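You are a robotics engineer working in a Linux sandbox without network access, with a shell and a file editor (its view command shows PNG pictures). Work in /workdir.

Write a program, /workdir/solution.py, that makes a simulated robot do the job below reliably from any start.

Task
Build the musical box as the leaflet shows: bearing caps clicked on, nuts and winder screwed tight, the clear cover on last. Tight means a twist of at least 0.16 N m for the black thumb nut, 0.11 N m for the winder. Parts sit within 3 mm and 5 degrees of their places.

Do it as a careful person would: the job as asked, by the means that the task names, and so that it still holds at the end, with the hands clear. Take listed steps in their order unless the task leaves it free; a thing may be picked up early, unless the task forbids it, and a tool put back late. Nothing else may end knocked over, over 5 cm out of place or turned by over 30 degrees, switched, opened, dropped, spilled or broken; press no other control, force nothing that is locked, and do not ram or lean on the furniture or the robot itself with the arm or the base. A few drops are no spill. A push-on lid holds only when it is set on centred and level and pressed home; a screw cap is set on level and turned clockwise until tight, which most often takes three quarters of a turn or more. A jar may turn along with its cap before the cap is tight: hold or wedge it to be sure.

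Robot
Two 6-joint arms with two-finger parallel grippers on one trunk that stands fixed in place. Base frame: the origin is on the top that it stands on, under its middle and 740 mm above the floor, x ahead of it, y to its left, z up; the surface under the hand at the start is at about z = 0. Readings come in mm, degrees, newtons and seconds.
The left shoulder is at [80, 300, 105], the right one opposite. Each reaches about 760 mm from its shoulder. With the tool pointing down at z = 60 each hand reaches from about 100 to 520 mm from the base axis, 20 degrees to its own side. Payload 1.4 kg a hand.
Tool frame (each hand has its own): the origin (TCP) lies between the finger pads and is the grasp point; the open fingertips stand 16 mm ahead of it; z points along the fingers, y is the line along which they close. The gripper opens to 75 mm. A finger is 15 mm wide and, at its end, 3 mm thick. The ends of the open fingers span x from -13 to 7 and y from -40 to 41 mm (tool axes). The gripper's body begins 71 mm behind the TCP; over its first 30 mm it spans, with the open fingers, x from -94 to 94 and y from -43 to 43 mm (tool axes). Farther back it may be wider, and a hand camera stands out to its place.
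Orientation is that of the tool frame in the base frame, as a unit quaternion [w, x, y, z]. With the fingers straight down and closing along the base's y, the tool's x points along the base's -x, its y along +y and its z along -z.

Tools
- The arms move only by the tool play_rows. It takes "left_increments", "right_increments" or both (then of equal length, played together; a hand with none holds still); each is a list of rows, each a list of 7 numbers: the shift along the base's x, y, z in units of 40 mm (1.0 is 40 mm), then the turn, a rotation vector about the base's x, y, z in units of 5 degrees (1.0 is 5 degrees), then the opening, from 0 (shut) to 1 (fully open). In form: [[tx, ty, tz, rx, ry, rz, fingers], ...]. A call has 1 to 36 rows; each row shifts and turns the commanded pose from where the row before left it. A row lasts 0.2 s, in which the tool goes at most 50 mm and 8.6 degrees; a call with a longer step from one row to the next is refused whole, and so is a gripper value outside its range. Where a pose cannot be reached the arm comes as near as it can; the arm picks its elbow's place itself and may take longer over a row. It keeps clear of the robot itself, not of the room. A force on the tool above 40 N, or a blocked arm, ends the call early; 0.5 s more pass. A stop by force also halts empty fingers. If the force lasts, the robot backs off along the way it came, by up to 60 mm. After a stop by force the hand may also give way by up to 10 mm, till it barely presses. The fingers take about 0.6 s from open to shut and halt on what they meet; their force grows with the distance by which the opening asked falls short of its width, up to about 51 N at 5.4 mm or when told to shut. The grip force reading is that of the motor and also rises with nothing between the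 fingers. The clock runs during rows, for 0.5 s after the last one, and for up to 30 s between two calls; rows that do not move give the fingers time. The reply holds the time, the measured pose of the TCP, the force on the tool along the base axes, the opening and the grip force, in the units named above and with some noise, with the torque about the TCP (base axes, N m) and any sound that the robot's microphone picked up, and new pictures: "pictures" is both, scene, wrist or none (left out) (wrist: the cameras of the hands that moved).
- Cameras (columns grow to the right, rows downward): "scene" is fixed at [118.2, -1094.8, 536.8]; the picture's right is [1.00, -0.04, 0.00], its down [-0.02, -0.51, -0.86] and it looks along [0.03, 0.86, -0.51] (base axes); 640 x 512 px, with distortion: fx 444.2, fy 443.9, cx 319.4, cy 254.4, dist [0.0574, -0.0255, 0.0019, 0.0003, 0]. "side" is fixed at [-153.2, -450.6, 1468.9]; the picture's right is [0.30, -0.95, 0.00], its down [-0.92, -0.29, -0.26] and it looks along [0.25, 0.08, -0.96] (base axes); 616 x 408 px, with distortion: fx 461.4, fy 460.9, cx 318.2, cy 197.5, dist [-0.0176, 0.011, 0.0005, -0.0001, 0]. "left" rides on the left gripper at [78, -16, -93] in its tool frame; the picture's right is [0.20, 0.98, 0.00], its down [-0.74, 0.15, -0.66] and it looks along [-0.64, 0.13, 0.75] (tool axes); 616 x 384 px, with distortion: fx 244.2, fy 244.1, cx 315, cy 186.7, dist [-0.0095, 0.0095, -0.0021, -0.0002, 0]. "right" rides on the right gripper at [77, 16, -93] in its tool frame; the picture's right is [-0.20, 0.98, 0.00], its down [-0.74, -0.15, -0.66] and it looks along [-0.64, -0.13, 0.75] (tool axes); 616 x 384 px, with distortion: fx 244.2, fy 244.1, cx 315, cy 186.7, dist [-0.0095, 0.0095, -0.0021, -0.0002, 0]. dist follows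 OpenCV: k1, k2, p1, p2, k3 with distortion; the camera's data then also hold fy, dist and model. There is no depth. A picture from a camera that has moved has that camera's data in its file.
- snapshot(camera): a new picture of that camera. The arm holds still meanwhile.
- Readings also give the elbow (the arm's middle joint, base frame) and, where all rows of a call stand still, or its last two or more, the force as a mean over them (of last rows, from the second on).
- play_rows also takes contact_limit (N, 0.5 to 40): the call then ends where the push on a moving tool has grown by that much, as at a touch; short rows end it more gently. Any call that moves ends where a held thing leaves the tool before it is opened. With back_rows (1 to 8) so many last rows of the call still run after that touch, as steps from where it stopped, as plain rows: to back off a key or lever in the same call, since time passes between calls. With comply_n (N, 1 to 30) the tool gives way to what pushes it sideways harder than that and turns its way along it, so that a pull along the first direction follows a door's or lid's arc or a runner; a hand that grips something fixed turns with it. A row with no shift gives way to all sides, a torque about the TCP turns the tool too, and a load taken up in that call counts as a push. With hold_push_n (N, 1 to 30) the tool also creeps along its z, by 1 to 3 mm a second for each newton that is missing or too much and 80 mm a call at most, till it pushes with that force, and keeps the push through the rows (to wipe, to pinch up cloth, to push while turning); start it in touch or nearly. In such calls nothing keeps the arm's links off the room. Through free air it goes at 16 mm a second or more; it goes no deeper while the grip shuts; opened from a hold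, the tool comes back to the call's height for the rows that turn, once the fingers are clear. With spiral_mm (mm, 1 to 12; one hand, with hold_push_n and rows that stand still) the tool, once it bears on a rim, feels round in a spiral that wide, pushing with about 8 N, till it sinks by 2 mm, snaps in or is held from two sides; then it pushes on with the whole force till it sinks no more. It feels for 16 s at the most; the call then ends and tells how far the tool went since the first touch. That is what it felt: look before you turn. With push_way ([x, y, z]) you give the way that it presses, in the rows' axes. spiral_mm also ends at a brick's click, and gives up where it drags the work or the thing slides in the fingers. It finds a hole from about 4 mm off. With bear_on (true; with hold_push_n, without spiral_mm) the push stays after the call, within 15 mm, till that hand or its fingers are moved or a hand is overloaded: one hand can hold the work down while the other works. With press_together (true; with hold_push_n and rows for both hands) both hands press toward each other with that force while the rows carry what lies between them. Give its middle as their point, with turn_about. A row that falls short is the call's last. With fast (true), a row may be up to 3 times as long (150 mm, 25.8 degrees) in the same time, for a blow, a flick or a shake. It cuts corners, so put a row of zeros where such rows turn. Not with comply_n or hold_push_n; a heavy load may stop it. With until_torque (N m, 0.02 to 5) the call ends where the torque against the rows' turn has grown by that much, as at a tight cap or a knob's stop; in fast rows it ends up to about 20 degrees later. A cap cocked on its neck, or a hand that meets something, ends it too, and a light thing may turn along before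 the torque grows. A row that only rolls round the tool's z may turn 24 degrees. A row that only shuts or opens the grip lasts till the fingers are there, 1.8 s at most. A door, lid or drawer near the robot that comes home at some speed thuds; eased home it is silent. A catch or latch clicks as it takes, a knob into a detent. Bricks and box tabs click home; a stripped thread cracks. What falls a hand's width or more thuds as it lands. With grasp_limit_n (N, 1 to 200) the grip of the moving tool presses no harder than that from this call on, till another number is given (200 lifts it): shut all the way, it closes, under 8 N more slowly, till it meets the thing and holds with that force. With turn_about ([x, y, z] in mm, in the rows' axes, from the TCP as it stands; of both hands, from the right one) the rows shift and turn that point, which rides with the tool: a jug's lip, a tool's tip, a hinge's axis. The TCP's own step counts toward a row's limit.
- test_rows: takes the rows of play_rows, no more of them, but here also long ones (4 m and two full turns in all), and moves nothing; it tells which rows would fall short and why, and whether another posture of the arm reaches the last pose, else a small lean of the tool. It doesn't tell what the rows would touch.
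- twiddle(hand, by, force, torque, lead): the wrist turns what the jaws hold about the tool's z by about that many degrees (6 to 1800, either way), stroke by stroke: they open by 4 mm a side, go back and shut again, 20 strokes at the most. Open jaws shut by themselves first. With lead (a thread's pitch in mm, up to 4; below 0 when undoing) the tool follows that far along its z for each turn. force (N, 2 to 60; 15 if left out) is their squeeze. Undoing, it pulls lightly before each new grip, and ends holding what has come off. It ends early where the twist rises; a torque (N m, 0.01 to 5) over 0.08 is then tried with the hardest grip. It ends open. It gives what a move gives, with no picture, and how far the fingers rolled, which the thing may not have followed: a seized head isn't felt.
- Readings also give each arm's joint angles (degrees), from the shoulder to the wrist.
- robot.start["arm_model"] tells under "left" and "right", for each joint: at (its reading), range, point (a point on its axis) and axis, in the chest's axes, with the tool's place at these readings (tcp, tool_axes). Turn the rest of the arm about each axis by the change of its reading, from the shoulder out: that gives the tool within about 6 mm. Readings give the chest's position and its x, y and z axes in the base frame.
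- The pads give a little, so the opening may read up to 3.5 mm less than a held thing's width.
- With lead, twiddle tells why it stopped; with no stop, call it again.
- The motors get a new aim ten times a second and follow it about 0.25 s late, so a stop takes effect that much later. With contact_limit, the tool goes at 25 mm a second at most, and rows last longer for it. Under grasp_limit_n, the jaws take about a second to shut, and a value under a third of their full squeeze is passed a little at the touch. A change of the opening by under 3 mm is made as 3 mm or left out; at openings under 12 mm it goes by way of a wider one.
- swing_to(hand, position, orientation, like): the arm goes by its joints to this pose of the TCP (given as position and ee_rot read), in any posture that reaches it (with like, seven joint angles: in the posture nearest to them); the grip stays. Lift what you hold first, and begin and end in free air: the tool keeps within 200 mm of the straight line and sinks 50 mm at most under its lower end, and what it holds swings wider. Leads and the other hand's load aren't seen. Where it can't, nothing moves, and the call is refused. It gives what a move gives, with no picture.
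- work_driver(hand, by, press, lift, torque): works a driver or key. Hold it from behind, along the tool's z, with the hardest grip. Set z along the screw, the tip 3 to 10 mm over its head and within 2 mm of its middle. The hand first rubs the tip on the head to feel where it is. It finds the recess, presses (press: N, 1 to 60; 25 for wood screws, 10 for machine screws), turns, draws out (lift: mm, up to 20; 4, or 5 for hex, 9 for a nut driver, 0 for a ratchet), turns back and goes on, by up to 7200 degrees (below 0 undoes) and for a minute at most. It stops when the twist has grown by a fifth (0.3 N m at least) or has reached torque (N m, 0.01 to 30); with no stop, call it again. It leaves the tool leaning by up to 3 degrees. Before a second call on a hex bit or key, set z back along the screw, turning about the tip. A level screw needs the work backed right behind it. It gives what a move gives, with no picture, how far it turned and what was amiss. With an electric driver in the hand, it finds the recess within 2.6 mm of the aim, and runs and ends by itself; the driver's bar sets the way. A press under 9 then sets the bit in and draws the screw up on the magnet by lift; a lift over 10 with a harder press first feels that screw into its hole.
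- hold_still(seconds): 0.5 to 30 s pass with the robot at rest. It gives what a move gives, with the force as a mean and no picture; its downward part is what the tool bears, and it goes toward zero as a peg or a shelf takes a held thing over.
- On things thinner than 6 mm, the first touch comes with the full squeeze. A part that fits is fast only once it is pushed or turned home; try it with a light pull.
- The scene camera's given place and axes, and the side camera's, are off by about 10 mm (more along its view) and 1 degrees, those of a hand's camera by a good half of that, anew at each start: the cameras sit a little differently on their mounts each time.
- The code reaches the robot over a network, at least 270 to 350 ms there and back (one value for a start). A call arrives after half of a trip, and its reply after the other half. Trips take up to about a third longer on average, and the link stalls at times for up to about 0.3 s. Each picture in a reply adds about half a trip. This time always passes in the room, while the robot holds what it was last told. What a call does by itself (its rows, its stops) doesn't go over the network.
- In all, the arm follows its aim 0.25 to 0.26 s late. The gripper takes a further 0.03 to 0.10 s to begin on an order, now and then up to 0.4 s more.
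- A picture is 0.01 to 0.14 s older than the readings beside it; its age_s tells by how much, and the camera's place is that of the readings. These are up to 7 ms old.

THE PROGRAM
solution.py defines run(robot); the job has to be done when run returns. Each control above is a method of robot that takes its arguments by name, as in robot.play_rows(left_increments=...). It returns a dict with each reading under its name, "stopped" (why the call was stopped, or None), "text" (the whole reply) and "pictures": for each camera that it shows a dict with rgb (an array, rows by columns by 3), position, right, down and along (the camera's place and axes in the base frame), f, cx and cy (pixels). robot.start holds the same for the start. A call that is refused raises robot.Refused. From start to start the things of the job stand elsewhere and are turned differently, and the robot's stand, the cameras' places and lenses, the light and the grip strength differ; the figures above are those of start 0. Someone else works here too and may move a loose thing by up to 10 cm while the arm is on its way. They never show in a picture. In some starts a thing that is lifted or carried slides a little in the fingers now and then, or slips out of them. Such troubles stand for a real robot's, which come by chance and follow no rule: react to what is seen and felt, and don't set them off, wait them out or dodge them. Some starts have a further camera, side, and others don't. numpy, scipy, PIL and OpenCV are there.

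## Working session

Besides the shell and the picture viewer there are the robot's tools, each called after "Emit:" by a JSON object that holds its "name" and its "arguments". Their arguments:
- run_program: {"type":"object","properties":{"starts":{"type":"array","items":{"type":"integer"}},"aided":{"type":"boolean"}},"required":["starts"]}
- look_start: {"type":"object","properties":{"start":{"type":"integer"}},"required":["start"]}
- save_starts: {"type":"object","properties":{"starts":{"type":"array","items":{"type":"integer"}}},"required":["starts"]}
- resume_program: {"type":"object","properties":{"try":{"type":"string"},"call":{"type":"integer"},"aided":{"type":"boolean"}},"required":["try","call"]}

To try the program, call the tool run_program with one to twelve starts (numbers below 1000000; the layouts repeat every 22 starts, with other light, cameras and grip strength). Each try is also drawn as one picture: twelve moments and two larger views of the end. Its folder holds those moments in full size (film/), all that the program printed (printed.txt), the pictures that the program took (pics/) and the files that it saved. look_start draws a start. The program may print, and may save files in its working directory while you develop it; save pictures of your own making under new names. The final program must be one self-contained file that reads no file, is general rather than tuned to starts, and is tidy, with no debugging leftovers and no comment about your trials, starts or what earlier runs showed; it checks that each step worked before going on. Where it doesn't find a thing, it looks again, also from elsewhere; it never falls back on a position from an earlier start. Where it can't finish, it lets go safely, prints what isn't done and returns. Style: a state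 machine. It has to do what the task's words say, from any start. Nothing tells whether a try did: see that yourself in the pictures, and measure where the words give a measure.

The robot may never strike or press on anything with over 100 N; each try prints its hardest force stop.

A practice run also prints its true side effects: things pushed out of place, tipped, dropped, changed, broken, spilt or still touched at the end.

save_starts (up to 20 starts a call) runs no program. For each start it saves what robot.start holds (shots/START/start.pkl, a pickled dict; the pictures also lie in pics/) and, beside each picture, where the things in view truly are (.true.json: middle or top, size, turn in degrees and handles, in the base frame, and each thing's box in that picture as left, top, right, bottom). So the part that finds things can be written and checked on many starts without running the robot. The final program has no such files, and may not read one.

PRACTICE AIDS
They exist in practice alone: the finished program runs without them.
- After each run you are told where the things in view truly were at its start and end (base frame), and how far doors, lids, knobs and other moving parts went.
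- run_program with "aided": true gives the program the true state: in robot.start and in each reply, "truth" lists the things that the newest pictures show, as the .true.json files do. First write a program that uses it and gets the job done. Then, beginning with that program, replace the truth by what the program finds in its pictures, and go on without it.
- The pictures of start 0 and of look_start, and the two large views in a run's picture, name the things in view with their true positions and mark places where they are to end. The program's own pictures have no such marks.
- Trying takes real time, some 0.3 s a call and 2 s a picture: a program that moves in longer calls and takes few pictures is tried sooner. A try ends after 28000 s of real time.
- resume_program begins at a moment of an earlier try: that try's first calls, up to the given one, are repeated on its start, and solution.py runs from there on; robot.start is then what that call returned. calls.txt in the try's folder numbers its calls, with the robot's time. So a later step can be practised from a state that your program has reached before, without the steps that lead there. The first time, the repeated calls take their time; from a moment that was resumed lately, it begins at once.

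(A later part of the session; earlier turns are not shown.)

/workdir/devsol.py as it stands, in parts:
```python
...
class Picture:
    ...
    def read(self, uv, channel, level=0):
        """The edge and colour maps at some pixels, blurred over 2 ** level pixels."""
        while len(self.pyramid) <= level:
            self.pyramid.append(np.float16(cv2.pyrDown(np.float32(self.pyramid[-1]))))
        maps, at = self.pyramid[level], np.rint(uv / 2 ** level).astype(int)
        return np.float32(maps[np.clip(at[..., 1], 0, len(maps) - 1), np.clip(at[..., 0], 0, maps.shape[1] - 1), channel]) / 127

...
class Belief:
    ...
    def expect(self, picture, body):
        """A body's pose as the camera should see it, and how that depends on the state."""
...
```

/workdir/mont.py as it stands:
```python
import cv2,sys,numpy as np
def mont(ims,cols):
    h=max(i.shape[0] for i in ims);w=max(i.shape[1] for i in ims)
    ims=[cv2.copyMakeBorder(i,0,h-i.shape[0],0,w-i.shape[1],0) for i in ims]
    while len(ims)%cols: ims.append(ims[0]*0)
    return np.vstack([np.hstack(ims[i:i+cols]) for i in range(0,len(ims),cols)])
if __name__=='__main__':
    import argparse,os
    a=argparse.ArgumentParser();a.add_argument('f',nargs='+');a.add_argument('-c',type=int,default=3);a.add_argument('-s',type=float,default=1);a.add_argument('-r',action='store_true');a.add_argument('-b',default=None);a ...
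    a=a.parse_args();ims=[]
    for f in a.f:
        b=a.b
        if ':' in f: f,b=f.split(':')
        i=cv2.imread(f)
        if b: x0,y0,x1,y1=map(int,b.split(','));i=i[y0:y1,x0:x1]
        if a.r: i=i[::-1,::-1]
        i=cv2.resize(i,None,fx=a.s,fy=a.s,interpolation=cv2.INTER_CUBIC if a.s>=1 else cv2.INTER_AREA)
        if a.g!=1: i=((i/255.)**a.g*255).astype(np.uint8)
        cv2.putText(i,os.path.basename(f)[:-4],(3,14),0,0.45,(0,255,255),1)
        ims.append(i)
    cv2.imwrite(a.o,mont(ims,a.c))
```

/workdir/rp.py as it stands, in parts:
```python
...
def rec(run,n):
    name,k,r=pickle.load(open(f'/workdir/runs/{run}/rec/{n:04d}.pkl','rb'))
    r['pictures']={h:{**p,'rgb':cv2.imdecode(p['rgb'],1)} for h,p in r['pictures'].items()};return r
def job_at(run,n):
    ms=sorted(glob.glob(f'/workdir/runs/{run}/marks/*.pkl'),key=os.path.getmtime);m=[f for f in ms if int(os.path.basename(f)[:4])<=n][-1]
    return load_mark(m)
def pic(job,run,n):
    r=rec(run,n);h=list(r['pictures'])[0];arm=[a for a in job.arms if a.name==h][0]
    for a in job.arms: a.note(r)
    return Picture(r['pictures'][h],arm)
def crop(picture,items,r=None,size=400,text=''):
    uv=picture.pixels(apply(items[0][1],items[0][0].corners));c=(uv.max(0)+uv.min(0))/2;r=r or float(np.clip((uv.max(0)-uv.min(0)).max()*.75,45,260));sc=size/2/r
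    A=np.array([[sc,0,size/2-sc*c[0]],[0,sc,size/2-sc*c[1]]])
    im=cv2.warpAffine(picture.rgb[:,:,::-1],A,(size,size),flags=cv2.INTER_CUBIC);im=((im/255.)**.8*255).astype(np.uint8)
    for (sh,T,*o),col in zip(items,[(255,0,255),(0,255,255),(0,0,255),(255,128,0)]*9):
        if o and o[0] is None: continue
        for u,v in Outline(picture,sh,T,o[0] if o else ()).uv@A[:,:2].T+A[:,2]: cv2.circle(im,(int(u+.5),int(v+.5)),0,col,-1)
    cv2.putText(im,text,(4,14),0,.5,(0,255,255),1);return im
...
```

```bash
cd /workdir && cat src/j_hands.py
```

```text
# ---------------------------------------------------------------- handling

TOUCH, CLICK_FORCES, SNUG, PROUD = 5.0, (14, 25, 37), 0.08, 1.2


class Hands:
    """What the two arms can do with the parts. aim is the arm and the tool's pose of the latest attempt."""

    def __init__(self, belief, eyes, room):
        self.belief, self.eyes, self.room, self.aim, self.hindered = belief, eyes, room, None, False

    def move(self, arm, posture, **options):
        arm.follow(self.room.way(arm, posture), **options)

    def park(self, arm):
        if not arm.at(PARKED[arm.name]):
            self.move(arm, PARKED[arm.name], rest=0)

    def travel(self, arm, T, alone=True):
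        """Takes the tool to T through free air. Returns the picture from there."""
        if alone:
            self.park(self.room.other(arm))
        posture = self.belief.reading_for(arm, T)
        if leeway(posture) < 1:
            raise Shortfall("the arm does not reach there")
        self.move(arm, posture, look=True)
        return self.eyes.look(arm)

    def look_at(self, point, place, body, earlier):
        """One more picture of a point of a body, from elsewhere than the earlier ones, if it can by the arm that is at work."""
        eyes = [self.belief.camera(picture)[:3, 3] for picture in earlier]
        for arm in sorted(self.room.arms, key=lambda arm: -np.abs(arm.joints - PARKED[arm.name]).max()):
            T = self.room.viewpoint(arm, point, place, 0, eyes, body)
            if T is not None:
                self.aim = (arm, T)
                return self.travel(arm, T)
        return None

    def creep(self, arm, T):
        """Takes the tool straight on to T, where nothing should be in the way. Returns the picture from there."""
        arm.glide(T, 5, contact_limit=TOUCH + 3, look=True)
        return self.eyes.look(arm)

    def lift(self, arm, height=HOVER):
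        with contextlib.suppress(Shortfall):
            arm.glide(raised(arm.tool, height), look=True)
        return self.eyes.look(arm)

    @staticmethod
    def align(arm, T, tolerance):
        """Works the joints' friction off, till the pads are in line with T."""
        for _ in range(3):
            if np.linalg.norm(apply(inv(T) @ arm.tool, PAD)[:2] - PAD[:2]) > tolerance:
                arm.probe(T, 5, contact_limit=3 * TOUCH)

    def close_on(self, arm, body, leg):
        """Shuts the fingers; they draw the body into their middle, and leave it its other offsets."""
        off = twist_of(inv(arm.tool) @ self.belief.where(body) @ leg.twin @ leg.grip.tool)
        arm.grip(0)
        if not arm.holds(leg.grip.width):
            raise Setback("the fingers did not close on it")
        self.belief.put(body, twist(off * (1, 0, 1, 0, 1, 0)) @ inv(leg.grip.tool), IN_HAND, arm)
        arm.load, arm.grasp = body, leg.grip

    @staticmethod
    def let_go(arm, by=7.0):
        arm.load = None
        arm.grip(arm.gap + by, rest=2)

    def take(self, body, leg):
        arm, eyes = leg.arm, self.eyes

        def at(height):
            T = body.T @ leg.twin @ leg.grip.tool
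            return shift(*height * way_out(T)) @ T

        self.aim, arm.opening = (arm, at(0)), leg.grip.opening
        picture = self.travel(arm, at(HOVER))
        self.belief.loosen(body, ON_TABLE)
        eyes.watch(picture, body)
        eyes.see_around(picture, apply(at(0), PAD), 70, body)
        if Bulk(arm, at(0), arm.opening).clearance(self.room.obstacles(body)) < self.room.margin - 1.5:
            raise Setback("there is no room for the fingers")
        tips = apply(at(0), fingertips(arm.opening))
        floor = tips[:, 2].min()
        above = min(HOVER - 8, apply(body.T, body.shape.corners)[:, 2].max() + 5 - floor)
        arm.glide(at(above), look=True)
        eyes.watch_again(arm, body)
        try:
            self.align(arm, at(above - 1), 1.2)
            if floor < 4.5 and not self.room.ground(tips, body).any():
                self.feel_table(arm, at(-floor - 7))
                eyes.watch_again(arm, body)
            if arm.probe(at(0), 5, contact_limit=TOUCH) and arm.tool[2, 3] > at(2.5)[2, 3]:
                raise Setback("the fingers met something on their way down")
            for _ in range(2):
                if arm.tool[2, 3] < at(-1.2)[2, 3]:
                    arm.probe(at(0), 5)
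            self.close_on(arm, body, leg)
        except Setback:
            self.belief.lose(body)
            raise
        eyes.see_load(self.lift(arm, HOVER if floor < 25 else 1.5 * HOVER), body)

    def feel_table(self, arm, T):
        touched = arm.probe(T, 4, contact_limit=TOUCH, look=True)
        tip = lowest(arm.tool, fingertips(arm.gap))
        if touched and tip[2] > 5:
            raise Setback("the fingers met something on their way down")
        if touched:
            self.belief.feel(arm, tip, 0)

    def set_down(self, body, leg):
        """Puts the held body on the table. If it touches too early at two places running, it hangs lower than is believed."""
        arm, belief = body.holder, self.belief

        def at(height):
            return raised(leg.release @ inv(body.T), height)

        self.aim = (arm, at(0))
        if self.eyes.see_load(self.travel(arm, at(20)), body) and not self.hindered:
            arm.glide(at(4), 10)
        arm.probe(at(-8), 2, contact_limit=TOUCH - 1)
        off = belief.where(body)[:3, 3] - leg.release[:3, 3]
        self.hindered = off[2] > 3 and not self.hindered
        if self.hindered:
            raise Setback("something is in the way of putting it down")
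        belief.put(body, shift(*off[:2]) @ leg.rest, ON_TABLE)
        self.let_go(arm, 11)
        self.eyes.watch(self.lift(arm), body)

    def slide(self, body, arm, start, end):
        """Slides a body over the table with the shut fingers. Where it comes to lie has to be seen."""
        self.aim, arm.opening, planned = (arm, start), 0.0, inv(body.T) @ start
        self.eyes.see_around(self.travel(arm, raised(start, HOVER)), start[:3, 3], 70, None)
        start, way = body.T @ planned, end[:3, 3] - start[:3, 3]
        self.belief.lose(body)
        self.align(arm, raised(start, 12), 1.2)
        arm.probe(raised(start, -6), 3, contact_limit=TOUCH)
        if arm.tool[2, 3] > start[2, 3] + 8:
            raise Setback("the fingers met something on their way down")
        body.last += way
        arm.probe(shift(*way) @ arm.tool, 2.5, hold_push_n=TOUCH - 1, push_way=[0, 0, -1])
        self.lift(arm)

    def hand_over(self, body, leg):
        giver, taker, belief = body.holder, leg.arm, self.belief

        def at(back):
            return belief.where(body) @ leg.twin @ leg.grip.tool @ shift(z=-back)

        self.aim = (giver, leg.release @ inv(body.T))
        self.eyes.see_load(self.travel(*self.aim), body)
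        taker.opening = leg.grip.opening
        picture = self.travel(taker, at(STAND_OFF), alone=False)
        held = body.T
        try:
            belief.loosen(body, variance(*[1.5] * 6))
            self.eyes.see_lying(picture, body)
            self.eyes.see_lying(self.creep(taker, at(18)), body)
            self.align(taker, at(16), 0.8)
            taker.glide(at(0), 4, contact_limit=TOUCH)
            self.close_on(taker, body, leg)
        except Setback:
            belief.put(body, held, IN_HAND, giver)
            taker.grip(leg.grip.opening)
            taker.glide(taker.tool @ shift(z=-STAND_OFF))
            raise
        self.let_go(giver)
        giver.glide(giver.tool @ shift(z=-STAND_OFF))
        self.park(giver)
        self.eyes.see_load(self.eyes.look(taker), body)

    def insert(self, body, step, leg):
        """Brings the held body down into its place and lets it go there."""
        arm, belief, eyes = body.holder, self.belief, self.eyes
        seat = inv(belief.base.T) @ leg.rest

        def at(height, x=0.0, y=0.0):
            return belief.base.T @ shift(x, y + step.beside(height), height) @ seat @ inv(body.T)

        def off():
            return (inv(belief.base.T) @ belief.where(body) - seat)[:3, 3]

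        def room_at(height):
            return Bulk(arm, at(height), (arm.gap + 5, arm.gap + 1)).clearance(self.room.obstacles(), least=2)

        def check(picture):
            return np.array([eyes.see_load(picture, body), eyes.see_base(picture)])

        def sink(height):
            """Goes straight down. Tells if the part was caught before that height."""
            return arm.probe(raised(arm.tool, height - off()[2]), 2.5, contact_limit=TOUCH + 1) and off()[2] > max(height + 2.2, enough)

        self.aim, enough = (arm, at(step.drop)), step.drop + 2.6
        belief.loosen(belief.base, NUDGED)
        seen = check(self.travel(arm, at(step.over)))
        if room_at(step.drop) < self.room.margin - 2.5:
            raise Setback("the hand has no room there")
        self.align(arm, at(step.over - 1), 1.2)
        load_seen, base_seen = seen | check(self.creep(arm, at(step.entry + 5)))
        if not load_seen:
            arm.grasp = Grip(arm.grasp.tool, arm.grasp.width, fitting=False)
        if not (load_seen and base_seen):
            raise Setback("the way into its place is not to be seen")
        bottom = next((height for height in np.arange(step.drop) if room_at(height) > 0.5), step.drop)
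        bottom = bottom if bottom > 6 else -3
        inside = max(bottom, step.entry - 5)
        self.align(arm, at(step.entry + 3), 0.5)
        caught = arm.probe(at(inside), 2, contact_limit=TOUCH + 1) and off()[2] > inside + 2.2
        for x, width in ((1.5, 4), (-1.5, 4), (3, 5), (-3, 5)):
            if caught and step.clicks:
                above = max(step.entry, off()[2]) + 2
                arm.glide(at(above + 1, x), 4)
                self.align(arm, at(above, x), 0.6)
            elif caught:
                self.feel_in(arm, width)
            caught = off()[2] > max(bottom, 0) + 1.5 and sink(bottom)
            if not caught:
                break
        astray = np.linalg.norm(off()[:2]) > (2.6 if step.clicks else 5)
        if off()[2] > enough or astray and not (step.thread or arm.clicks):
            belief.loosen(body, 2 * IN_HAND)
            raise Setback("it does not go in")
        if step.clicks:
            self.push_home(arm, step, CLICK_FORCES[:2])
        elif step.beside(0):
            arm.probe(at(off()[2], y=-2 * step.beside(0)), 1, contact_limit=2 * TOUCH)
        elif bottom < 0 and off()[2] > PROUD and not step.thread:
            arm.jiggle(2, 3)
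        belief.seat(body, raised(seat, max(0, off()[2])) if step.thread or step.catches else seat)
        self.let_go(arm, 14 if astray else 7)
        if astray and step.thread:
            belief.loosen(belief.base, ON_TABLE)
            raise Setback("it went down beside its place, or took the base along")

    @staticmethod
    def feel_in(arm, width):
        """Bears on what holds the load up and, unless it slides on by itself, feels round for the way in."""
        height, push = arm.tool[2, 3], dict(hold_push_n=TOUCH + 1, push_way=[0, 0, -1])
        arm.play(rest=5, **push)
        if arm.tool[2, 3] > height - 3:
            arm.play(rest=2, spiral_mm=width, **push)

    @staticmethod
    def push_home(arm, step, forces=CLICK_FORCES):
        """Pushes down harder and harder, till there is a click. A push that no stop has ended is taken back."""
        for force in forces:
            deep = raised(arm.tool, -step.drop - 8 - force / 2)
            if not arm.clicks and not arm.probe(deep, 2, contact_limit=force):
                arm.play([arm.reading], origin=arm.reading_for(deep))

    def press(self, body, step):
        """Presses a part that stands proud down with the fingertips."""
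        seen, seated = (apply(T, body.shape.corners)[:, 2].max() for T in (body.seat, step.seat))
        self.belief.seat(body, step.seat)
        leg = next(picks(self.room, body, KINDS[body.name].twins, KINDS[body.name].presses), None)
        if leg is None:
            raise Setback("no hand can press it down")
        arm = leg.arm

        def at(height):
            return raised(self.belief.where(body) @ leg.twin @ leg.grip.tool, height)

        self.aim, arm.opening, arm.clicks = (arm, at(0)), leg.grip.opening, 0
        self.eyes.see_base(self.travel(arm, at(HOVER)))
        arm.glide(at(seen - seated + 8))
        self.align(arm, at(seen - seated + 7), 0.8)
        arm.probe(at(-5), 2, contact_limit=TOUCH)
        if step.clicks:
            self.push_home(arm, step)
        else:
            arm.jiggle(2.5, 6)
        return arm

    def screw(self, body, step):
        """Turns a part down its thread, stroke by stroke, till two slow strokes in a row meet its full twist."""
        belief, thread = self.belief, step.thread
        arm, grip, low, high = self.room.stroke(body, belief.base.T @ step.seat)
        height, yaw = body.seat[2, 3] - step.seat[2, 3], bearing(body.seat[:, 0])

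        def at(turned, above):
            return raised(belief.base.T @ step.seat @ turn(2, turned) @ grip.tool, above)

        def swing(start, end, per_row, sinking):
            yaws = np.linspace(start, end, math.ceil(abs(end - start) / per_row + 1e-6) + 1)[1:]
            return [arm.reading_for(at(y, height - sinking * (0.5 + (start - y) / 360 * thread.pitch))) for y in yaws]

        yaw = high - (high - yaw) % thread.period
        self.aim, arm.opening = (arm, at(yaw, height)), grip.opening
        seen = self.eyes.see_base(self.travel(arm, at(yaw, height + HOVER)))
        if not self.eyes.see_base(self.creep(arm, at(yaw, height + 13))) | seen:
            raise Setback("the way to it is not to be seen")
        self.align(arm, at(yaw, height + 12), 0.8)
        arm.glide(at(yaw, height), 5, contact_limit=TOUCH)
        arm.grip(0)
        origin, stops, drift = None, 0, 0.0
        for _ in range(30):
            if not arm.holds(grip.width):
                raise Setback("the fingers did not close on it")
            stroke = swing(yaw, max(low, yaw - 80), 2.5, True) if stops else swing(yaw, low, 7.5, True)
            stopped = arm.play(stroke, origin=origin, until_torque=thread.torque if stops else SNUG, then=grip.opening)
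            reached = high + 20 - (high + 20 - bearing((inv(at(0, 0) @ inv(grip.tool)) @ arm.tool @ inv(grip.tool))[:, 0])) % 360
            height = max(0.5, height - (yaw - reached) / 360 * thread.pitch)
            body.seat, stops = raised(step.seat @ turn(2, reached), height), stops + 1 if stopped else 0
            if stopped:
                arm.grip(grip.opening)
                if "torque" not in stopped:
                    raise Setback("the hand met something while turning it")
            if stops == 3:
                return arm
            yaw = high - (high - reached) % thread.period
            back = swing(reached, yaw, 22, False)
            if arm.play(back, 2, origin=None if stopped else raised(stroke[-1], 0.7 * drift), then=0, fast=True):
                raise Setback("the hand met something while turning back")
            origin, drift = back[-1], (arm.reading - back[-1])[2, 3]
        raise Setback("it does not get tight")

    def back_off(self, arm):
        """Gets an arm clear after a setback; it keeps its load, and lets go of anything else."""
        if arm.load is None and arm.opening == 0 and arm.gap > 1.5:
            self.let_go(arm, 12)
        heights = [height for height in (HOVER, HOVER / 2) if self.room.freedom(arm, raised(arm.tool, height)) > 2]
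        if heights and (arm.tool[2, 3] < 125 or Bulk(arm, arm.tool, arm.gap, arm.load).clearance(self.room.obstacles()) < 15):
            with contextlib.suppress(Shortfall):
                arm.probe(raised(arm.tool, heights[0]), 8)
        elif arm.load is not None:
            arm.play()
```

```bash
cd /workdir && cat src/c_models.py && grep -n "class Seeker" -A130 src/h_find.py
```

```text
# ---------------------------------------------------------------- the gripper

FINGER = {"a": (7.2, -0.5, 13.6), "b": (7.3, 2.5, 14.7), "c": (-4.4, 0.1, 14.9), "d": (-17.2, 0.1, 0.8), "e": (-47.6, 2.2, -32.8),
          "f": (6.7, 3.3, -55.0), "g": (7.3, 7.15, -12.4), "h": (7.1, 22.85, -49.8)}
FINGER_END = np.array([FINGER[k] for k in "abcdg"] + [(-4.4, 2.4, 14.9), (-17.2, 2.6, 0.8), (7.1, 0.6, -12.4), (-28, 0.9, -11.5),
                                                      (5.5, 0, 16.7), (5.5, 2.5, 16.7), (-3, 0, 16.7), (-3, 2.4, 16.7)])
FINGER_ROOT = np.array([FINGER[k] for k in "efgh"] + [(7.1, 0.6, -12.4), (-28, 0.9, -11.5), (-28, 3, -11.5), (-50, 14, -50),
                                                      (8, 25, -62), (8, 3, -62), (-70, 3, -62), (-70, 18, -62)])
FINGER_SHAPES = {s: Shape([("", FINGER_END * (1, s, 1)), ("", FINGER_ROOT * (1, s, 1))], step=5) for s in (1, -1)}
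PALM = Shape([("", np.vstack([box(-94, -60, -45, 45, -100, -47), box(-60, 17, -48, 48, -100, -61)]))], step=8)
CAMERA = Shape([("", prism([(17, -75), (17, -133), (76, -133), (101, -100), (93, -80)], -40, 40))], step=8)
PAD, FULL_GAP, FINGER_ROOM = np.array([1.0, 0.0, 10.0]), 75.0, 7.0


def fingertips(gap):
    return np.vstack([FINGER_END * (1, s, 1) + (0, s * gap / 2, 0) for s in (1, -1)])


def hand_at(T, gap):
    """The two fingers, the palm and the camera, each with its pose, when the tool is at T."""
    return [(FINGER_SHAPES[s], T @ shift(y=s * gap / 2)) for s in (1, -1)] + [(PALM, T), (CAMERA, T)]


def way_out(T):
    """The steepest direction in which open fingers at T can leave what lies between them."""
    return unit(Z - T[:3, 1] * T[2, 1])


class FingerLines:
    """The fingers' outlines as their camera sees them when they are wide open."""

    def __init__(self, gap):
        rows = []
        for s in (1, -1):
            for line in ("ab", "ac", "cd", "de", "bg", "gh"):
                a, b = (np.array(FINGER[k]) * (1, s, 1) + (0, s * gap / 2, 0) for k in line)
                length = np.linalg.norm(b - a)
                outward = (1, 0, 1) if line == "ab" else (0, s if line[0] in "bg" else -s, 0)
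                count = max(3, int(length / 1.2))
                rows += [np.r_[a + (b - a) * (i + 0.8) / (count + 0.6), (b - a) / length, outward] for i in range(count)]
        rows = np.array(rows)
        self.points, self.tangents, self.normals = rows[:, :3], rows[:, 3:6], (rows[:, 6:], rows[:, 6:])
        self.weights, self.owner, self.colours = np.ones(len(rows)), np.zeros(len(rows), int), np.array([""])
        self.centre, self.radius = np.zeros(3), -10.0

    def edges_from(self, eye):
        return np.arange(len(self.points)), np.ones(len(self.points), bool)


# ---------------------------------------------------------------- the kit

def pin(radius, z0, z1, place, point):
    return "", lathe([(radius, z0), (radius, z1 - 1.5 * point), (radius - point, z1)], *place)


def axle(radius, x0, x1):
    return rod(radius, x0, x1)[:, [2, 0, 1]]


PLATE_TOP, BLOCK_TOP, STUD_TOP, ARBOR_TOP, POST_TOP, SLOT = 33.9, 52.3, 73.0, 65.1, 64.0, 55.3
STUDS, POSTS = [(-36.25, 27.12), (-36.25, -37.27)], [(22.2, 61.93), (22.2, -68.09)]
ARBOR, BRAKE_PIN, WHEEL_PIN = (-24.25, 90.5), (-22.16, -92.75), (21.26, -92.8)

BASE = Shape([("walnut", slab(75, 130, 2.4, 21.6)),
              ("brass", np.vstack([slab(61.5, 117, 21.6, 29.5), slab(58.5, 114, 21.6, PLATE_TOP)])),
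              ("", box(-48.4, -22.3, -55.2, 45.1, PLATE_TOP, BLOCK_TOP)),
              *[pin(2.5, BLOCK_TOP, STUD_TOP, stud, 1.2) for stud in STUDS], pin(3, PLATE_TOP, ARBOR_TOP, ARBOR, 1.2),
              ("", rod(5.1, PLATE_TOP, 35.9, *BRAKE_PIN)), pin(1.5, 35.9, 63.4, BRAKE_PIN, 0.8), pin(1.5, PLATE_TOP, 55.2, WHEEL_PIN, 0.8),
              *[("", box(x - 8.6, x + 8.6, y - 4, y + 4, PLATE_TOP, SLOT)) for x, y in POSTS],
              *[("", prism([(x + s * u, z) for u, z in ((3.5, SLOT), (8.6, SLOT), (8.6, POST_TOP), (6.85, POST_TOP), (3.5, 60.4))], y - 4, y + 4))
                for x, y in POSTS for s in (1, -1)]])
CYLINDER = Shape([("brass", axle(13.9, -53.9, 49.4)), ("black", axle(17.1, 52.6, 58.7)), ("", axle(4.2, -60, -53.9)),
                  ("steel", axle(2.55, -69.8, -60)), ("steel", axle(2.55, 49.4, 69.8))])
CAP = Shape([("steel", slab(13.5, 5, 12.1, 17.7)), ("steel", box(9.4, 13.5, -5, 5, 0, 12.1)), ("steel", box(-13.5, -9.4, -5, 5, 0, 12.1)),
             ("steel", rod(2.85, 17.7, 21.2))], step=1)
COMB = Shape([("steel", box(-26.8, -3.4, -50, 50, 0, 6)), ("steel", box(-3.4, 27.5, -49.4, 49.4, 4.4, 5.9)),
              ("steel", box(-3.4, 2.7, -50, 50, 0, 4.4))], [(-15, y, 6, 3.0) for y in (32.1, -32.1)])
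BAR = Shape([("copper", slab(8.7, 46, 0, 4))], [(0, y, 4, 3.15) for y in (32.1, -32.1)])
NUT = Shape([("black", rod(6, 0, 4.2)), ("black", rod(11.7, 4.2, 12.8))], [(0, 0, 12.8, 2.6)], step=1)
BARREL = Shape([("", rod(20.7, 0, 3)), ("blue", rod(18.25, 3, 20.7))], [(0, 0, 20.7, 3.35)])
WING = [(0, 15), (7.8, 15), (15.3, 18.9), (15.8, 25.1), (13, 28.8), (9, 28.7), (0, 25.9)]
WINDER = Shape([("steel", rod(5.8, 0, 15))] + [("steel", prism([(s * x, z) for x, z in WING], -1.5, 1.5)) for s in (1, -1)], step=1)
BRAKE = Shape([("brass", rod(7.5, 0, 2.7)), ("brass", rod(4.5, 2.7, 24)), ("red", slab(15.8, 1.15, 11.3, 23.8))], [(0, 0, 24, 1.6)], step=1)
WHEEL = Shape([("white", rod(16.3, 0, 3.2)), ("white", rod(5.8, 3.2, 18))], [(0, 0, 18, 2.0)], step=1)
COVER = Shape([*[("wire", box(61.7 * s, 65.3 * s, -120, 120, z, z + 2)) for s in (1, -1) for z in (0, 77.5)],
               *[("wire", box(-65.3, 65.3, 116.4 * s, 120 * s, z, z + 2)) for s in (1, -1) for z in (0, 77.5)],
               *[("wire", box(62 * s, 65.3 * s, 116.7 * t, 120 * t, 0, 79.5)) for s in (1, -1) for t in (1, -1)],
               ("", rod(7.5, 79.5, 88.6)), ("white", rod(11.3, 88.6, 99))], step=3, glass=slab(65, 120, 0, 79.5))
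COMB_REST = Shape([("pine", slab(50.3, 45, 0, 3)), *[("pine", box(-50.3, 50.3, 14 * s, 22 * s, 3, 14)) for s in (1, -1)]], step=3)
CYLINDER_REST = Shape([("pine", slab(50.5, 22.6, 0, 3)),
                       *[("pine", box(35.7 * s, 45 * s, 12.6 * t, 20.5 * t, 3, 12.5)) for s in (1, -1) for t in (1, -1)]], step=3)
LEAFLET, LEAFLET_WALL = (Shape([("steel", prism([(0, 0), (4, 0), (160, 263), (156, 265)], -half, half))], step=8,
                               glass=prism([(0, 0), (193, 0), (156, 265)], -half, half)) for half in (210, 520))


def pinch(yaw, pitch, floor, x=0.0, y=0.0):
    """The tool with its pads over (x, y) and the lowest corner of its fingers at the height floor."""
    R = facing(yaw, pitch)
    return pose(R, (x - R[0] @ PAD, y - R[1] @ PAD, floor - (FINGER_END @ R[2]).min()))


class Grip:
    """A way to hold a part: the tool in the part's frame; fitting tells if the part may be set in its place like this.

    width is what the fingers close on, span what they have to pass on their way down."""

    def __init__(self, tool, width, cost=0.0, fitting=True, span=None):
        self.tool, self.width, self.cost, self.fitting, self.span = tool, width, cost, fitting, span or width

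    @property
    def opening(self):
        return min(FULL_GAP, self.span + 2 * FINGER_ROOM)


class Kind:
    """A kind of part. twins are the turns that leave it looking the same, rests the ways in which it may be put on the table,
    each with the leans about its x at which it may be let go, and falls the other ways in which it may come to lie.

    grips suit its rests; pinches (middle, direction, width) are all the places where two fingers can hold it;
    presses are poses in which the fingertips bear on it."""

    def __init__(self, shape, twins, rests, falls, grips, pinches, presses=()):
        self.shape, self.twins, self.rests, self.grips, self.pinches, self.presses = shape, np.array(twins), rests, grips, pinches, presses
        self.lies = [rest for rest, _ in rests] + [raised(T, -lowest(T, shape.corners)[2]) for T in falls]
        for grip in grips:
            near = apply(inv(grip.tool), shape.probes)
            near = near[(np.abs(near[:, 0]) < 12) & (near[:, 2] < 28)]
            grip.span = max(grip.width, 2 * np.abs(near[:, 1]).max()) if shape is not COVER else grip.width


def upright_grips(width, floor, yaws, pitches, fitting, place=(0, 0), cost=0.0):
    return [Grip(pinch(yaw, pitch, floor, *place), width, cost + abs(pitch) / 15, abs(pitch) <= fitting) for yaw in yaws for pitch in pitches]


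def lying_cap_grips():
    """Across the whole cap, or else along one of its legs."""
    across = [Grip(inv(CAP_LYING) @ pinch(yaw, pitch, 1.5, 0, 1), 27, abs(pitch) / 20, False)
              for yaw in (90, -90) for pitch in (0, 15, 28, 44, -15, -28)]
    return across + [Grip(inv(CAP_LYING) @ turn(2, yaw) @ pinch(0, pitch, 1.5, -12.5 if pitch > 0 else 12.5, 1.65 * side), 17.7, 8, False)
                     for yaw, side in ((0, 1), (180, -1)) for pitch in (0, 20, 30, 40, -15, -28)]


def all_round(height, width):
    return [((0, 0, height), about(2, yaw)[:, 1], width) for yaw in range(0, 180, 15)]


ROUND, HALF, OVER = [turn(2, a) for a in range(0, 360, 15)], [turn(2, 0), turn(2, 180)], turn(0, 180)
STANDING, LEANS = [(np.eye(4), [0])], (0, 10, 20, 30, 40, -12, -25)
CAP_LYING = shift(z=5) @ turn(0, 90) @ shift(z=-10.5)
WINDER_LYING = shift(z=5.8) @ turn(0, 106) @ shift(z=-14.5)
KINDS = {
    "cylinder": Kind(CYLINDER, [turn(0, a) for a in range(0, 360, 10)], [(shift(z=15.2) @ turn(1, -1.7), [0])], [],
                     upright_grips(28, -10, (0, 180), (0, 10, 20, -12), 20), [((x, 0, 0), Y, 28) for x in (0, -30, 28)]),
    "cap": Kind(CAP, HALF, [(np.eye(4), [0, -8, 8, -16, 16]), (CAP_LYING, [0])], [turn(1, 90), turn(1, 162)],
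                upright_grips(27, 7, (90,), (0, 15), 15, (0, 2.5)) + upright_grips(27, 5, (90,), (28, -15), 0) + lying_cap_grips()
                + upright_grips(27, 7, (90,), (24, -15, -26), 26, (0, 2.5), 2),
                [((0, 0, 10), X, 27), ((0, 0, 15), Y, 10), ((11.5, 0, 9), Y, 10), ((12.5, 0, 8.85), Z, 17.7), ((11.45, 0, 2), X, 4.1)],
                upright_grips(0, 17.7, (90,), (0, 10, 20), 0, (0, 3.5)) + upright_grips(0, 17.7, (90,), (26, -15, -26), 0, (0, 3.5), 2)),
    "comb": Kind(COMB, [np.eye(4)], STANDING, [OVER], upright_grips(54.3, 0.4, (90, -90), (0, 8, -8, 18), 8, (0.35, 0)),
                 [((0.35, y, 4.5), X, 54.3) for y in (0, 32, -32)] + [((-19, y, 3), Z, 6) for y in (0, 44, -44)],
                 upright_grips(0, 6, (0, 15, -15, 180), (0, 10, -10), 0, (-25, 0))),
    "bar": Kind(BAR, HALF, STANDING, [turn(1, 90)],
                upright_grips(17.4, -1, (90,), (0, 8, -8, 18), 8) + upright_grips(17.4, 0.3, (90,), (0, 8, -8, 18), 8, cost=1),
                [((0, y, 2), X, 17.4) for y in (0, 20, 36)] + [((0, y, 2), Z, 4) for y in (0, 22, 41)],
                upright_grips(0, 4, (0, 20, -20), (0, 10, 20), 0)),
    "nut": Kind(NUT, ROUND, STANDING, [turn(0, 90), OVER], upright_grips(22.5, 3.5, (0,), LEANS, 12),
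                [((0, 0, 8.5), Y, 22.5), ((0, 0, 6.4), Z, 12.8)]),
    "barrel": Kind(BARREL, ROUND, STANDING, [turn(0, 98), OVER], upright_grips(36, 7, (0,), LEANS, 12),
                   [((0, 0, 13), Y, 36), ((0, 0, 1.5), Y, 41.4), ((8, 0, 10.35), Z, 20.7)]),
    "winder": Kind(WINDER, HALF, STANDING, [WINDER_LYING], upright_grips(31.6, 13, (90,), (0, 15, -15), 15),
                   all_round(7, 11.6) + [((0, 0, 22), X, 31.6)]),
    "brake": Kind(BRAKE, HALF, STANDING, [turn(0, 97), OVER], upright_grips(9, 9, (0,), LEANS, 12),
                  all_round(1.35, 15) + [((0, 0, 13), Y, 9), ((0, 0, 17.5), X, 31.6), ((0, 0, 12), Z, 24)]),
    "wheel": Kind(WHEEL, ROUND, STANDING, [turn(0, 125), OVER], upright_grips(11.6, 5.5, (0,), LEANS, 12),
                  [((0, 0, 12), Y, 11.6), ((0, 0, 1.6), Y, 32.6), ((0, 0, 9), Z, 18)]),
    "cover": Kind(COVER, HALF, STANDING, [], upright_grips(22, 85, range(0, 180, 15), (0, 10, 20, 30), 30), all_round(93, 22)),
}


class Thread:
    """How a part is screwed on: the pitch, the turn after which it feels the same to the fingers, and the twist to reach."""

    def __init__(self, pitch, period, torque):
        self.pitch, self.period, self.torque = pitch, period, torque


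class Step:
    """A step of the leaflet. seat is the part's place on the base; from the height entry on, the base guides it;
    drop is how far above its seat the hand may have to leave it, over the height at which it is brought there.

    axis is the one that the part may turn about in its seat; way tells for some heights how far along y from the seat it has
    most room; catches tells that it can hang on the studs a little above its seat."""

    def __init__(self, name, seat, entry, drop=0.0, over=None, axis=None, way=((0, 0),), clicks=False, catches=False, thread=None):
        self.name, self.seat, self.entry, self.drop, self.over = name, seat, entry, drop, over or entry + 15
        self.axis, self.way, self.clicks, self.catches, self.thread = axis, way, clicks, catches, thread
        self.seats = [seat @ turn(2, yaw) for yaw in range(0, 180 if name == "winder" else 1, 10)]

    def beside(self, height):
        return np.interp(height, *zip(*self.way))

    def misfit(self, T):
        """How far a pose on the base is beside the seat, above it, and turned from it."""
        off = inv(self.seat) @ T
        angle = (min(apart(twin, off)[1] for twin in KINDS[self.name].twins) if self.axis is None
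                 else angle_between(off[:3, :3] @ self.axis, self.axis))
        return np.array([np.linalg.norm(off[:2, 3]), abs(off[2, 3]), angle])


STEPS = [Step("cylinder", flat(22.2, -4.0, 57.9, 90), 10, over=32, axis=X, way=((13, 1.3), (15, -1.5))),
         Step("cap", shift(*POSTS[0], 51.9), 12.1, 3, way=((0, 0), (40, 3.6)), clicks=True),
         Step("cap", shift(*POSTS[1], 51.9), 12.1, 3, clicks=True),
         Step("comb", shift(-21.5, -5.07, BLOCK_TOP), 20.7, 16, catches=True),
         Step("bar", shift(-36.25, -5.07, 58.3), 14.7, 5, catches=True),
         *[Step("nut", shift(*stud, 62.3), 10.7, 5.7, axis=Z, thread=Thread(0.8, 45, 0.24)) for stud in STUDS],
         Step("barrel", shift(*ARBOR, PLATE_TOP), 31.2, axis=Z),
         Step("winder", shift(*ARBOR, 55), 10.1, 5, axis=Z, thread=Thread(1.0, 180, 0.17)),
         Step("brake", flat(*BRAKE_PIN, 35.9, 90), 27.5, axis=Z),
         Step("wheel", shift(*WHEEL_PIN, PLATE_TOP), 21.3, axis=Z),
         Step("cover", shift(z=21.6), 12.3, over=80)]
264:class Seeker:
265-    """Finds one part from the clues of several pictures, on whatever it has come to lie and whichever way up.
266-
267-    A lenient one makes do with a poorer fit."""
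268-
269-    def __init__(self, room, body, lenient):
270-        self.room, self.body, self.shape, self.kind = room, body, body.shape, KINDS[body.name]
271-        self.least = (0.55 if lenient else 0.88) * LOOKS[body.name].least
272-        self.random, self.colour = np.random.default_rng(0), TELLTALES[body.name]
273-        points = self.shape.points
274-        self.outline = self.random.permutation(points[self.shape.colours[self.shape.owner] != ""])[:90]
275-        self.telltale = points[self.shape.colours[self.shape.owner] == self.colour]
276-        extents = np.sort(np.ptp(self.telltale, axis=0))
277-        self.inner, self.outer = max(3.0, 0.25 * extents[1]), 0.65 * np.linalg.norm(extents)
278-        self.height = max(apply(lie, self.telltale)[:, 2].mean() for lie in self.kind.lies)
279-
280-    def places(self, low, high, step):
281-        """Points over the table between two corners, but for those over the fixtures."""
282-        feet = voxels((*low, 5), (*high, 6), step).reshape(-1, 3)
283-        feet = feet[self.room.table.holds(feet)]
284-        for shape, T in self.room.fixtures:
285-            feet = feet[shape.distance(apply(inv(T), feet)) > 0]
286-        return (feet[:, None] + np.arange(-2, 120, step)[:, None] * Z).reshape(-1, 3)
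287-
288-    def spot(self, clues, points, passed=()):
289-        """The one of some points at which the pictures agree best on a new patch of the telltale colour; or None.
290-
291-        It is not near any of the passed ones."""
292-        total, count, least = np.zeros(len(points)), np.zeros(len(points)), np.ones(len(points))
293-        for clue in clues:
294-            index, at, scale = clue.project(points)
295-            middle, near, far = (box_sums(clue.news[self.colour], at, size * scale) for size in (self.inner, self.outer, 1.5 * self.outer))
296-            total[index] += middle[0] / middle[1] - (far[0] - near[0]) / (far[1] - near[1] + 1)
297-            least[index] = np.minimum(least[index], np.divide(*box_sums(clue.shown[self.colour], at, self.inner * scale)))
298-            count[index] += 1
299-        score = total / (count + 1) * np.minimum(1, least / 0.35)
300-        for place in passed:
301-            score[np.linalg.norm(points - place, axis=1) < self.outer + 10] = 0
302-        best = np.nonzero(score > max(0.06, 0.2 * score.max(initial=0)))[0]
303-        height = self.room.distance(points[best], self.body)
304-        score = score[best] * (height > 0) * np.exp(-np.maximum(0, height - self.height) / 8)
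305-        return points[best[np.argmax(score)]] if score.max(initial=0) > 0.06 else None
306-
307-    def occupancy(self, clues, points, step):
308-        """How much each point looks filled by the part in all pictures that show it, -1 to 1."""
309-        total, count, least = np.zeros(len(points)), np.zeros(len(points)), np.ones(len(points))
310-        for clue in clues:
311-            index, at, scale = clue.project(points)
312-            size = 1 + 2 * math.ceil(0.4 * step * np.median(np.r_[scale, 1]))
313-            image = np.max(list(clue.news.values()), 0) + np.max(list(clue.shown.values()), 0) - 1
314-            value = cv2.blur(cv2.dilate(image, np.ones((size, size), np.uint8)), (size, size))[at[:, 1], at[:, 0]]
315-            total[index], count[index], least[index] = total[index] + value, count[index] + 1, np.minimum(least[index], value)
316-        field = (total + least * count) / (2 * count + 0.5)
317-        free = field > -0.3
318-        field[free] = np.minimum(field[free], 1 + 2 * self.room.distance(points[free], self.body) / step)
319-        return np.maximum(field, -1)
320-
321-    def guesses(self, clues, point):
322-        """Poses in which the part fills what the pictures leave for it at a point: some for each way to lie, flat or tilted."""
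323-        radius, random, found = self.shape.radius, self.random, []
324-        step, corner = max(1.2, radius / 16), point - 2 * radius
325-        grid = voxels(corner, point + 2 * radius, step)
326-        field = self.occupancy(clues, grid.reshape(-1, 3), step).reshape(grid.shape[:3])
327-        outline, telltale = self.outline - self.shape.centre, self.telltale - self.shape.centre
328-
329-        def rate(R, middle):
330-            index = np.rint((outline @ np.swapaxes(R, 1, 2) + (middle - corner)[:, None]) / step).astype(int)
331-            return field[tuple(np.clip(index, 0, np.subtract(field.shape, 1)).T)].mean(0) - 0.1 * (middle[:, 2] - point[2]) / radius
332-
333-        for lie, tilt in itertools.product(self.kind.lies, (0, 1)):
334-            R = spin(random.normal(0, 25 * tilt, (4000, 3))) @ spin(random.uniform(0, 360, (4000, 1)) * Z) @ lie[:3, :3]
335-            inward = telltale.mean(0) + random.random((4000, 1)) * (random.choice(telltale, 4000) - telltale.mean(0))
336-            middle = point - np.einsum("kij,kj->ki", R, inward) + random.normal(0, 2, (4000, 3))
337-            best = np.argsort(-rate(R, middle))[:200]
338-            R, middle = R[best], middle[best]
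339-            scores = rate(R, middle)
340-            for size in np.geomspace(2.5, 0.4, 50) * step:
341-                turned = spin(random.normal(0, 60 * size / radius, (200, 3)) * (tilt, tilt, 1)) @ R
342-                moved = middle + random.normal(0, 0.7 * size, (200, 3))
343-                new = rate(turned, moved)
344-                R[new > scores], middle[new > scores], scores = turned[new > scores], moved[new > scores], np.maximum(scores, new)
345-            poses = [(scores[i], pose(R[i], middle[i] - R[i] @ self.shape.centre)) for i in np.argsort(-scores)]
346-            for _ in range(4):
347-                found += poses[:1]
348-                poses = [(score, T) for score, T in poses if self.unlike(T, found[-1][1]) > 0.3 * radius]
349-        found.sort(key=lambda entry: -entry[0])
350-        return [T for score, T in found if score > found[0][0] - 0.35]
351-
352-    def unlike(self, a, b):
353-        """How many mm the part's points are apart in two poses, in its nearest twin turn."""
354-        points, twins = np.c_[self.outline[:20], np.ones(20)].T, self.kind.twins
355-        return np.linalg.norm((a @ twins - b) @ points, axis=1).mean(1).min()
356-
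357-    def lying_flat(self, T):
358-        """The pose near T in which the part lies flat on what is under it, or None."""
359-        ups = np.array([(T @ twin)[:3, :3] @ lie[2, :3] for twin in self.kind.twins for lie in self.kind.lies])
360-        up, middle = ups[np.argmax(ups[:, 2])], apply(T, self.shape.centre)
361-        level = shift(*middle) @ pose(spin(np.degrees(np.cross(up, Z)))) @ shift(*-middle) @ T
362-        points = apply(level, self.shape.probes)
363-        level = raised(level, (self.room.ground(points + 3 * Z, self.body) - points[:, 2]).max())
364-        return level if up[2] > 0.97 and self.unlike(T, level) < 2.5 else None
365-
366-    def rate(self, clues, guess):
367-        """Settles a guess on the pictures. Returns its merit, the pose, and whether that is a flat one."""
368-        size = max(1.5, self.shape.radius / 16)
369-        spread = variance(*[size] * 3, *[75 * size / self.shape.radius] * 3)
370-        move, fits = settle(self.shape, spread, VIEW_ERROR, *[clue.of(guess) for clue in clues])
371-        T, merits = guess @ twist(move), sorted(fit.merit() for fit in fits if fit.share > 0.15)
372-        level, merit = self.lying_flat(T), sum(merits) / (len(merits) + 0.3)
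373-        if level is not None:
374-            return merit, level, True
375-        points = apply(T, self.shape.probes)
376-        gaps = self.room.distance(points, self.body)
377-        leans = (gaps[gaps < points[:, 2] - 0.01] < 3).any()
378-        return merit * (0.9 if leans else 0.7) * (0.6 + 0.4 * math.exp(-(gaps.min() / 3) ** 2)), T, False
379-
380-    def enter(self, clues, point):
381-        """Enters the part in the belief if it lies at a point. Tells if it does."""
382-        merit, T, level = max((self.rate(clues, guess) for guess in self.guesses(clues, point)), key=lambda entry: entry[0])
383-        if merit > self.least:
384-            self.room.belief.put(self.body, T, variance(1, 1, 0.3, 0.3, 0.3, 3) if level else variance(1, 1, 1, 3, 3, 3))
385-        return self.body.T is not None
```

```bash
cd /workdir && cat > y10.py <<'EOF'
exec(open('rp.py').read())
IM=[]
for run,calls in (('049_start244',(298,305,307,312,318,322,325)),('049_start241',(139,143,144))):
    for n in calls:
        try:
            r=rec(run,n)
            if not r['pictures']: continue
            job=job_at(run,n);p=pic(job,run,n)
            b=job.part
            if b.T is None: continue
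            T=job.belief.expect(p,b)[0]
            IM.append(crop(p,[(NUT,T,None)],r=60,size=300,text=f'{run[-3:]} {n} {"h" if b.holder else ""}'))
        except Exception as e: print(run,n,repr(e))
while len(IM)%5: IM.append(IM[0]*0)
cv2.imwrite('v/a.png',np.vstack([np.hstack(IM[i:i+5]) for i in range(0,len(IM),5)]))
EOF
OMP_NUM_THREADS=1 python y10.py; ls runs/049_start244/marks | sed -n 45,75p | tr '\n' ' '
```

```text
0195_plan.pkl 0200_recover.pkl 0201_locate.pkl 0201_search.pkl 0221_plan.pkl 0221_recover.pkl 0221_slide.pkl 0222_locate.pkl 0222_search.pkl 0242_plan.pkl 0242_slide.pkl 0250_recover.pkl 0251_locate.pkl 0251_search.pkl 0262_grasp.pkl 0262_plan.pkl 0271_hand_over.pkl 0271_plan.pkl 0285_insert.pkl 0285_plan.pkl 0291_locate.pkl 0291_recover.pkl 0291_search.pkl 0307_grasp.pkl 0307_plan.pkl 0318_insert.pkl 0318_plan.pkl 0330_screw.pkl 0396_recover.pkl 0397_verify.pkl 0404_screw.pkl 
```

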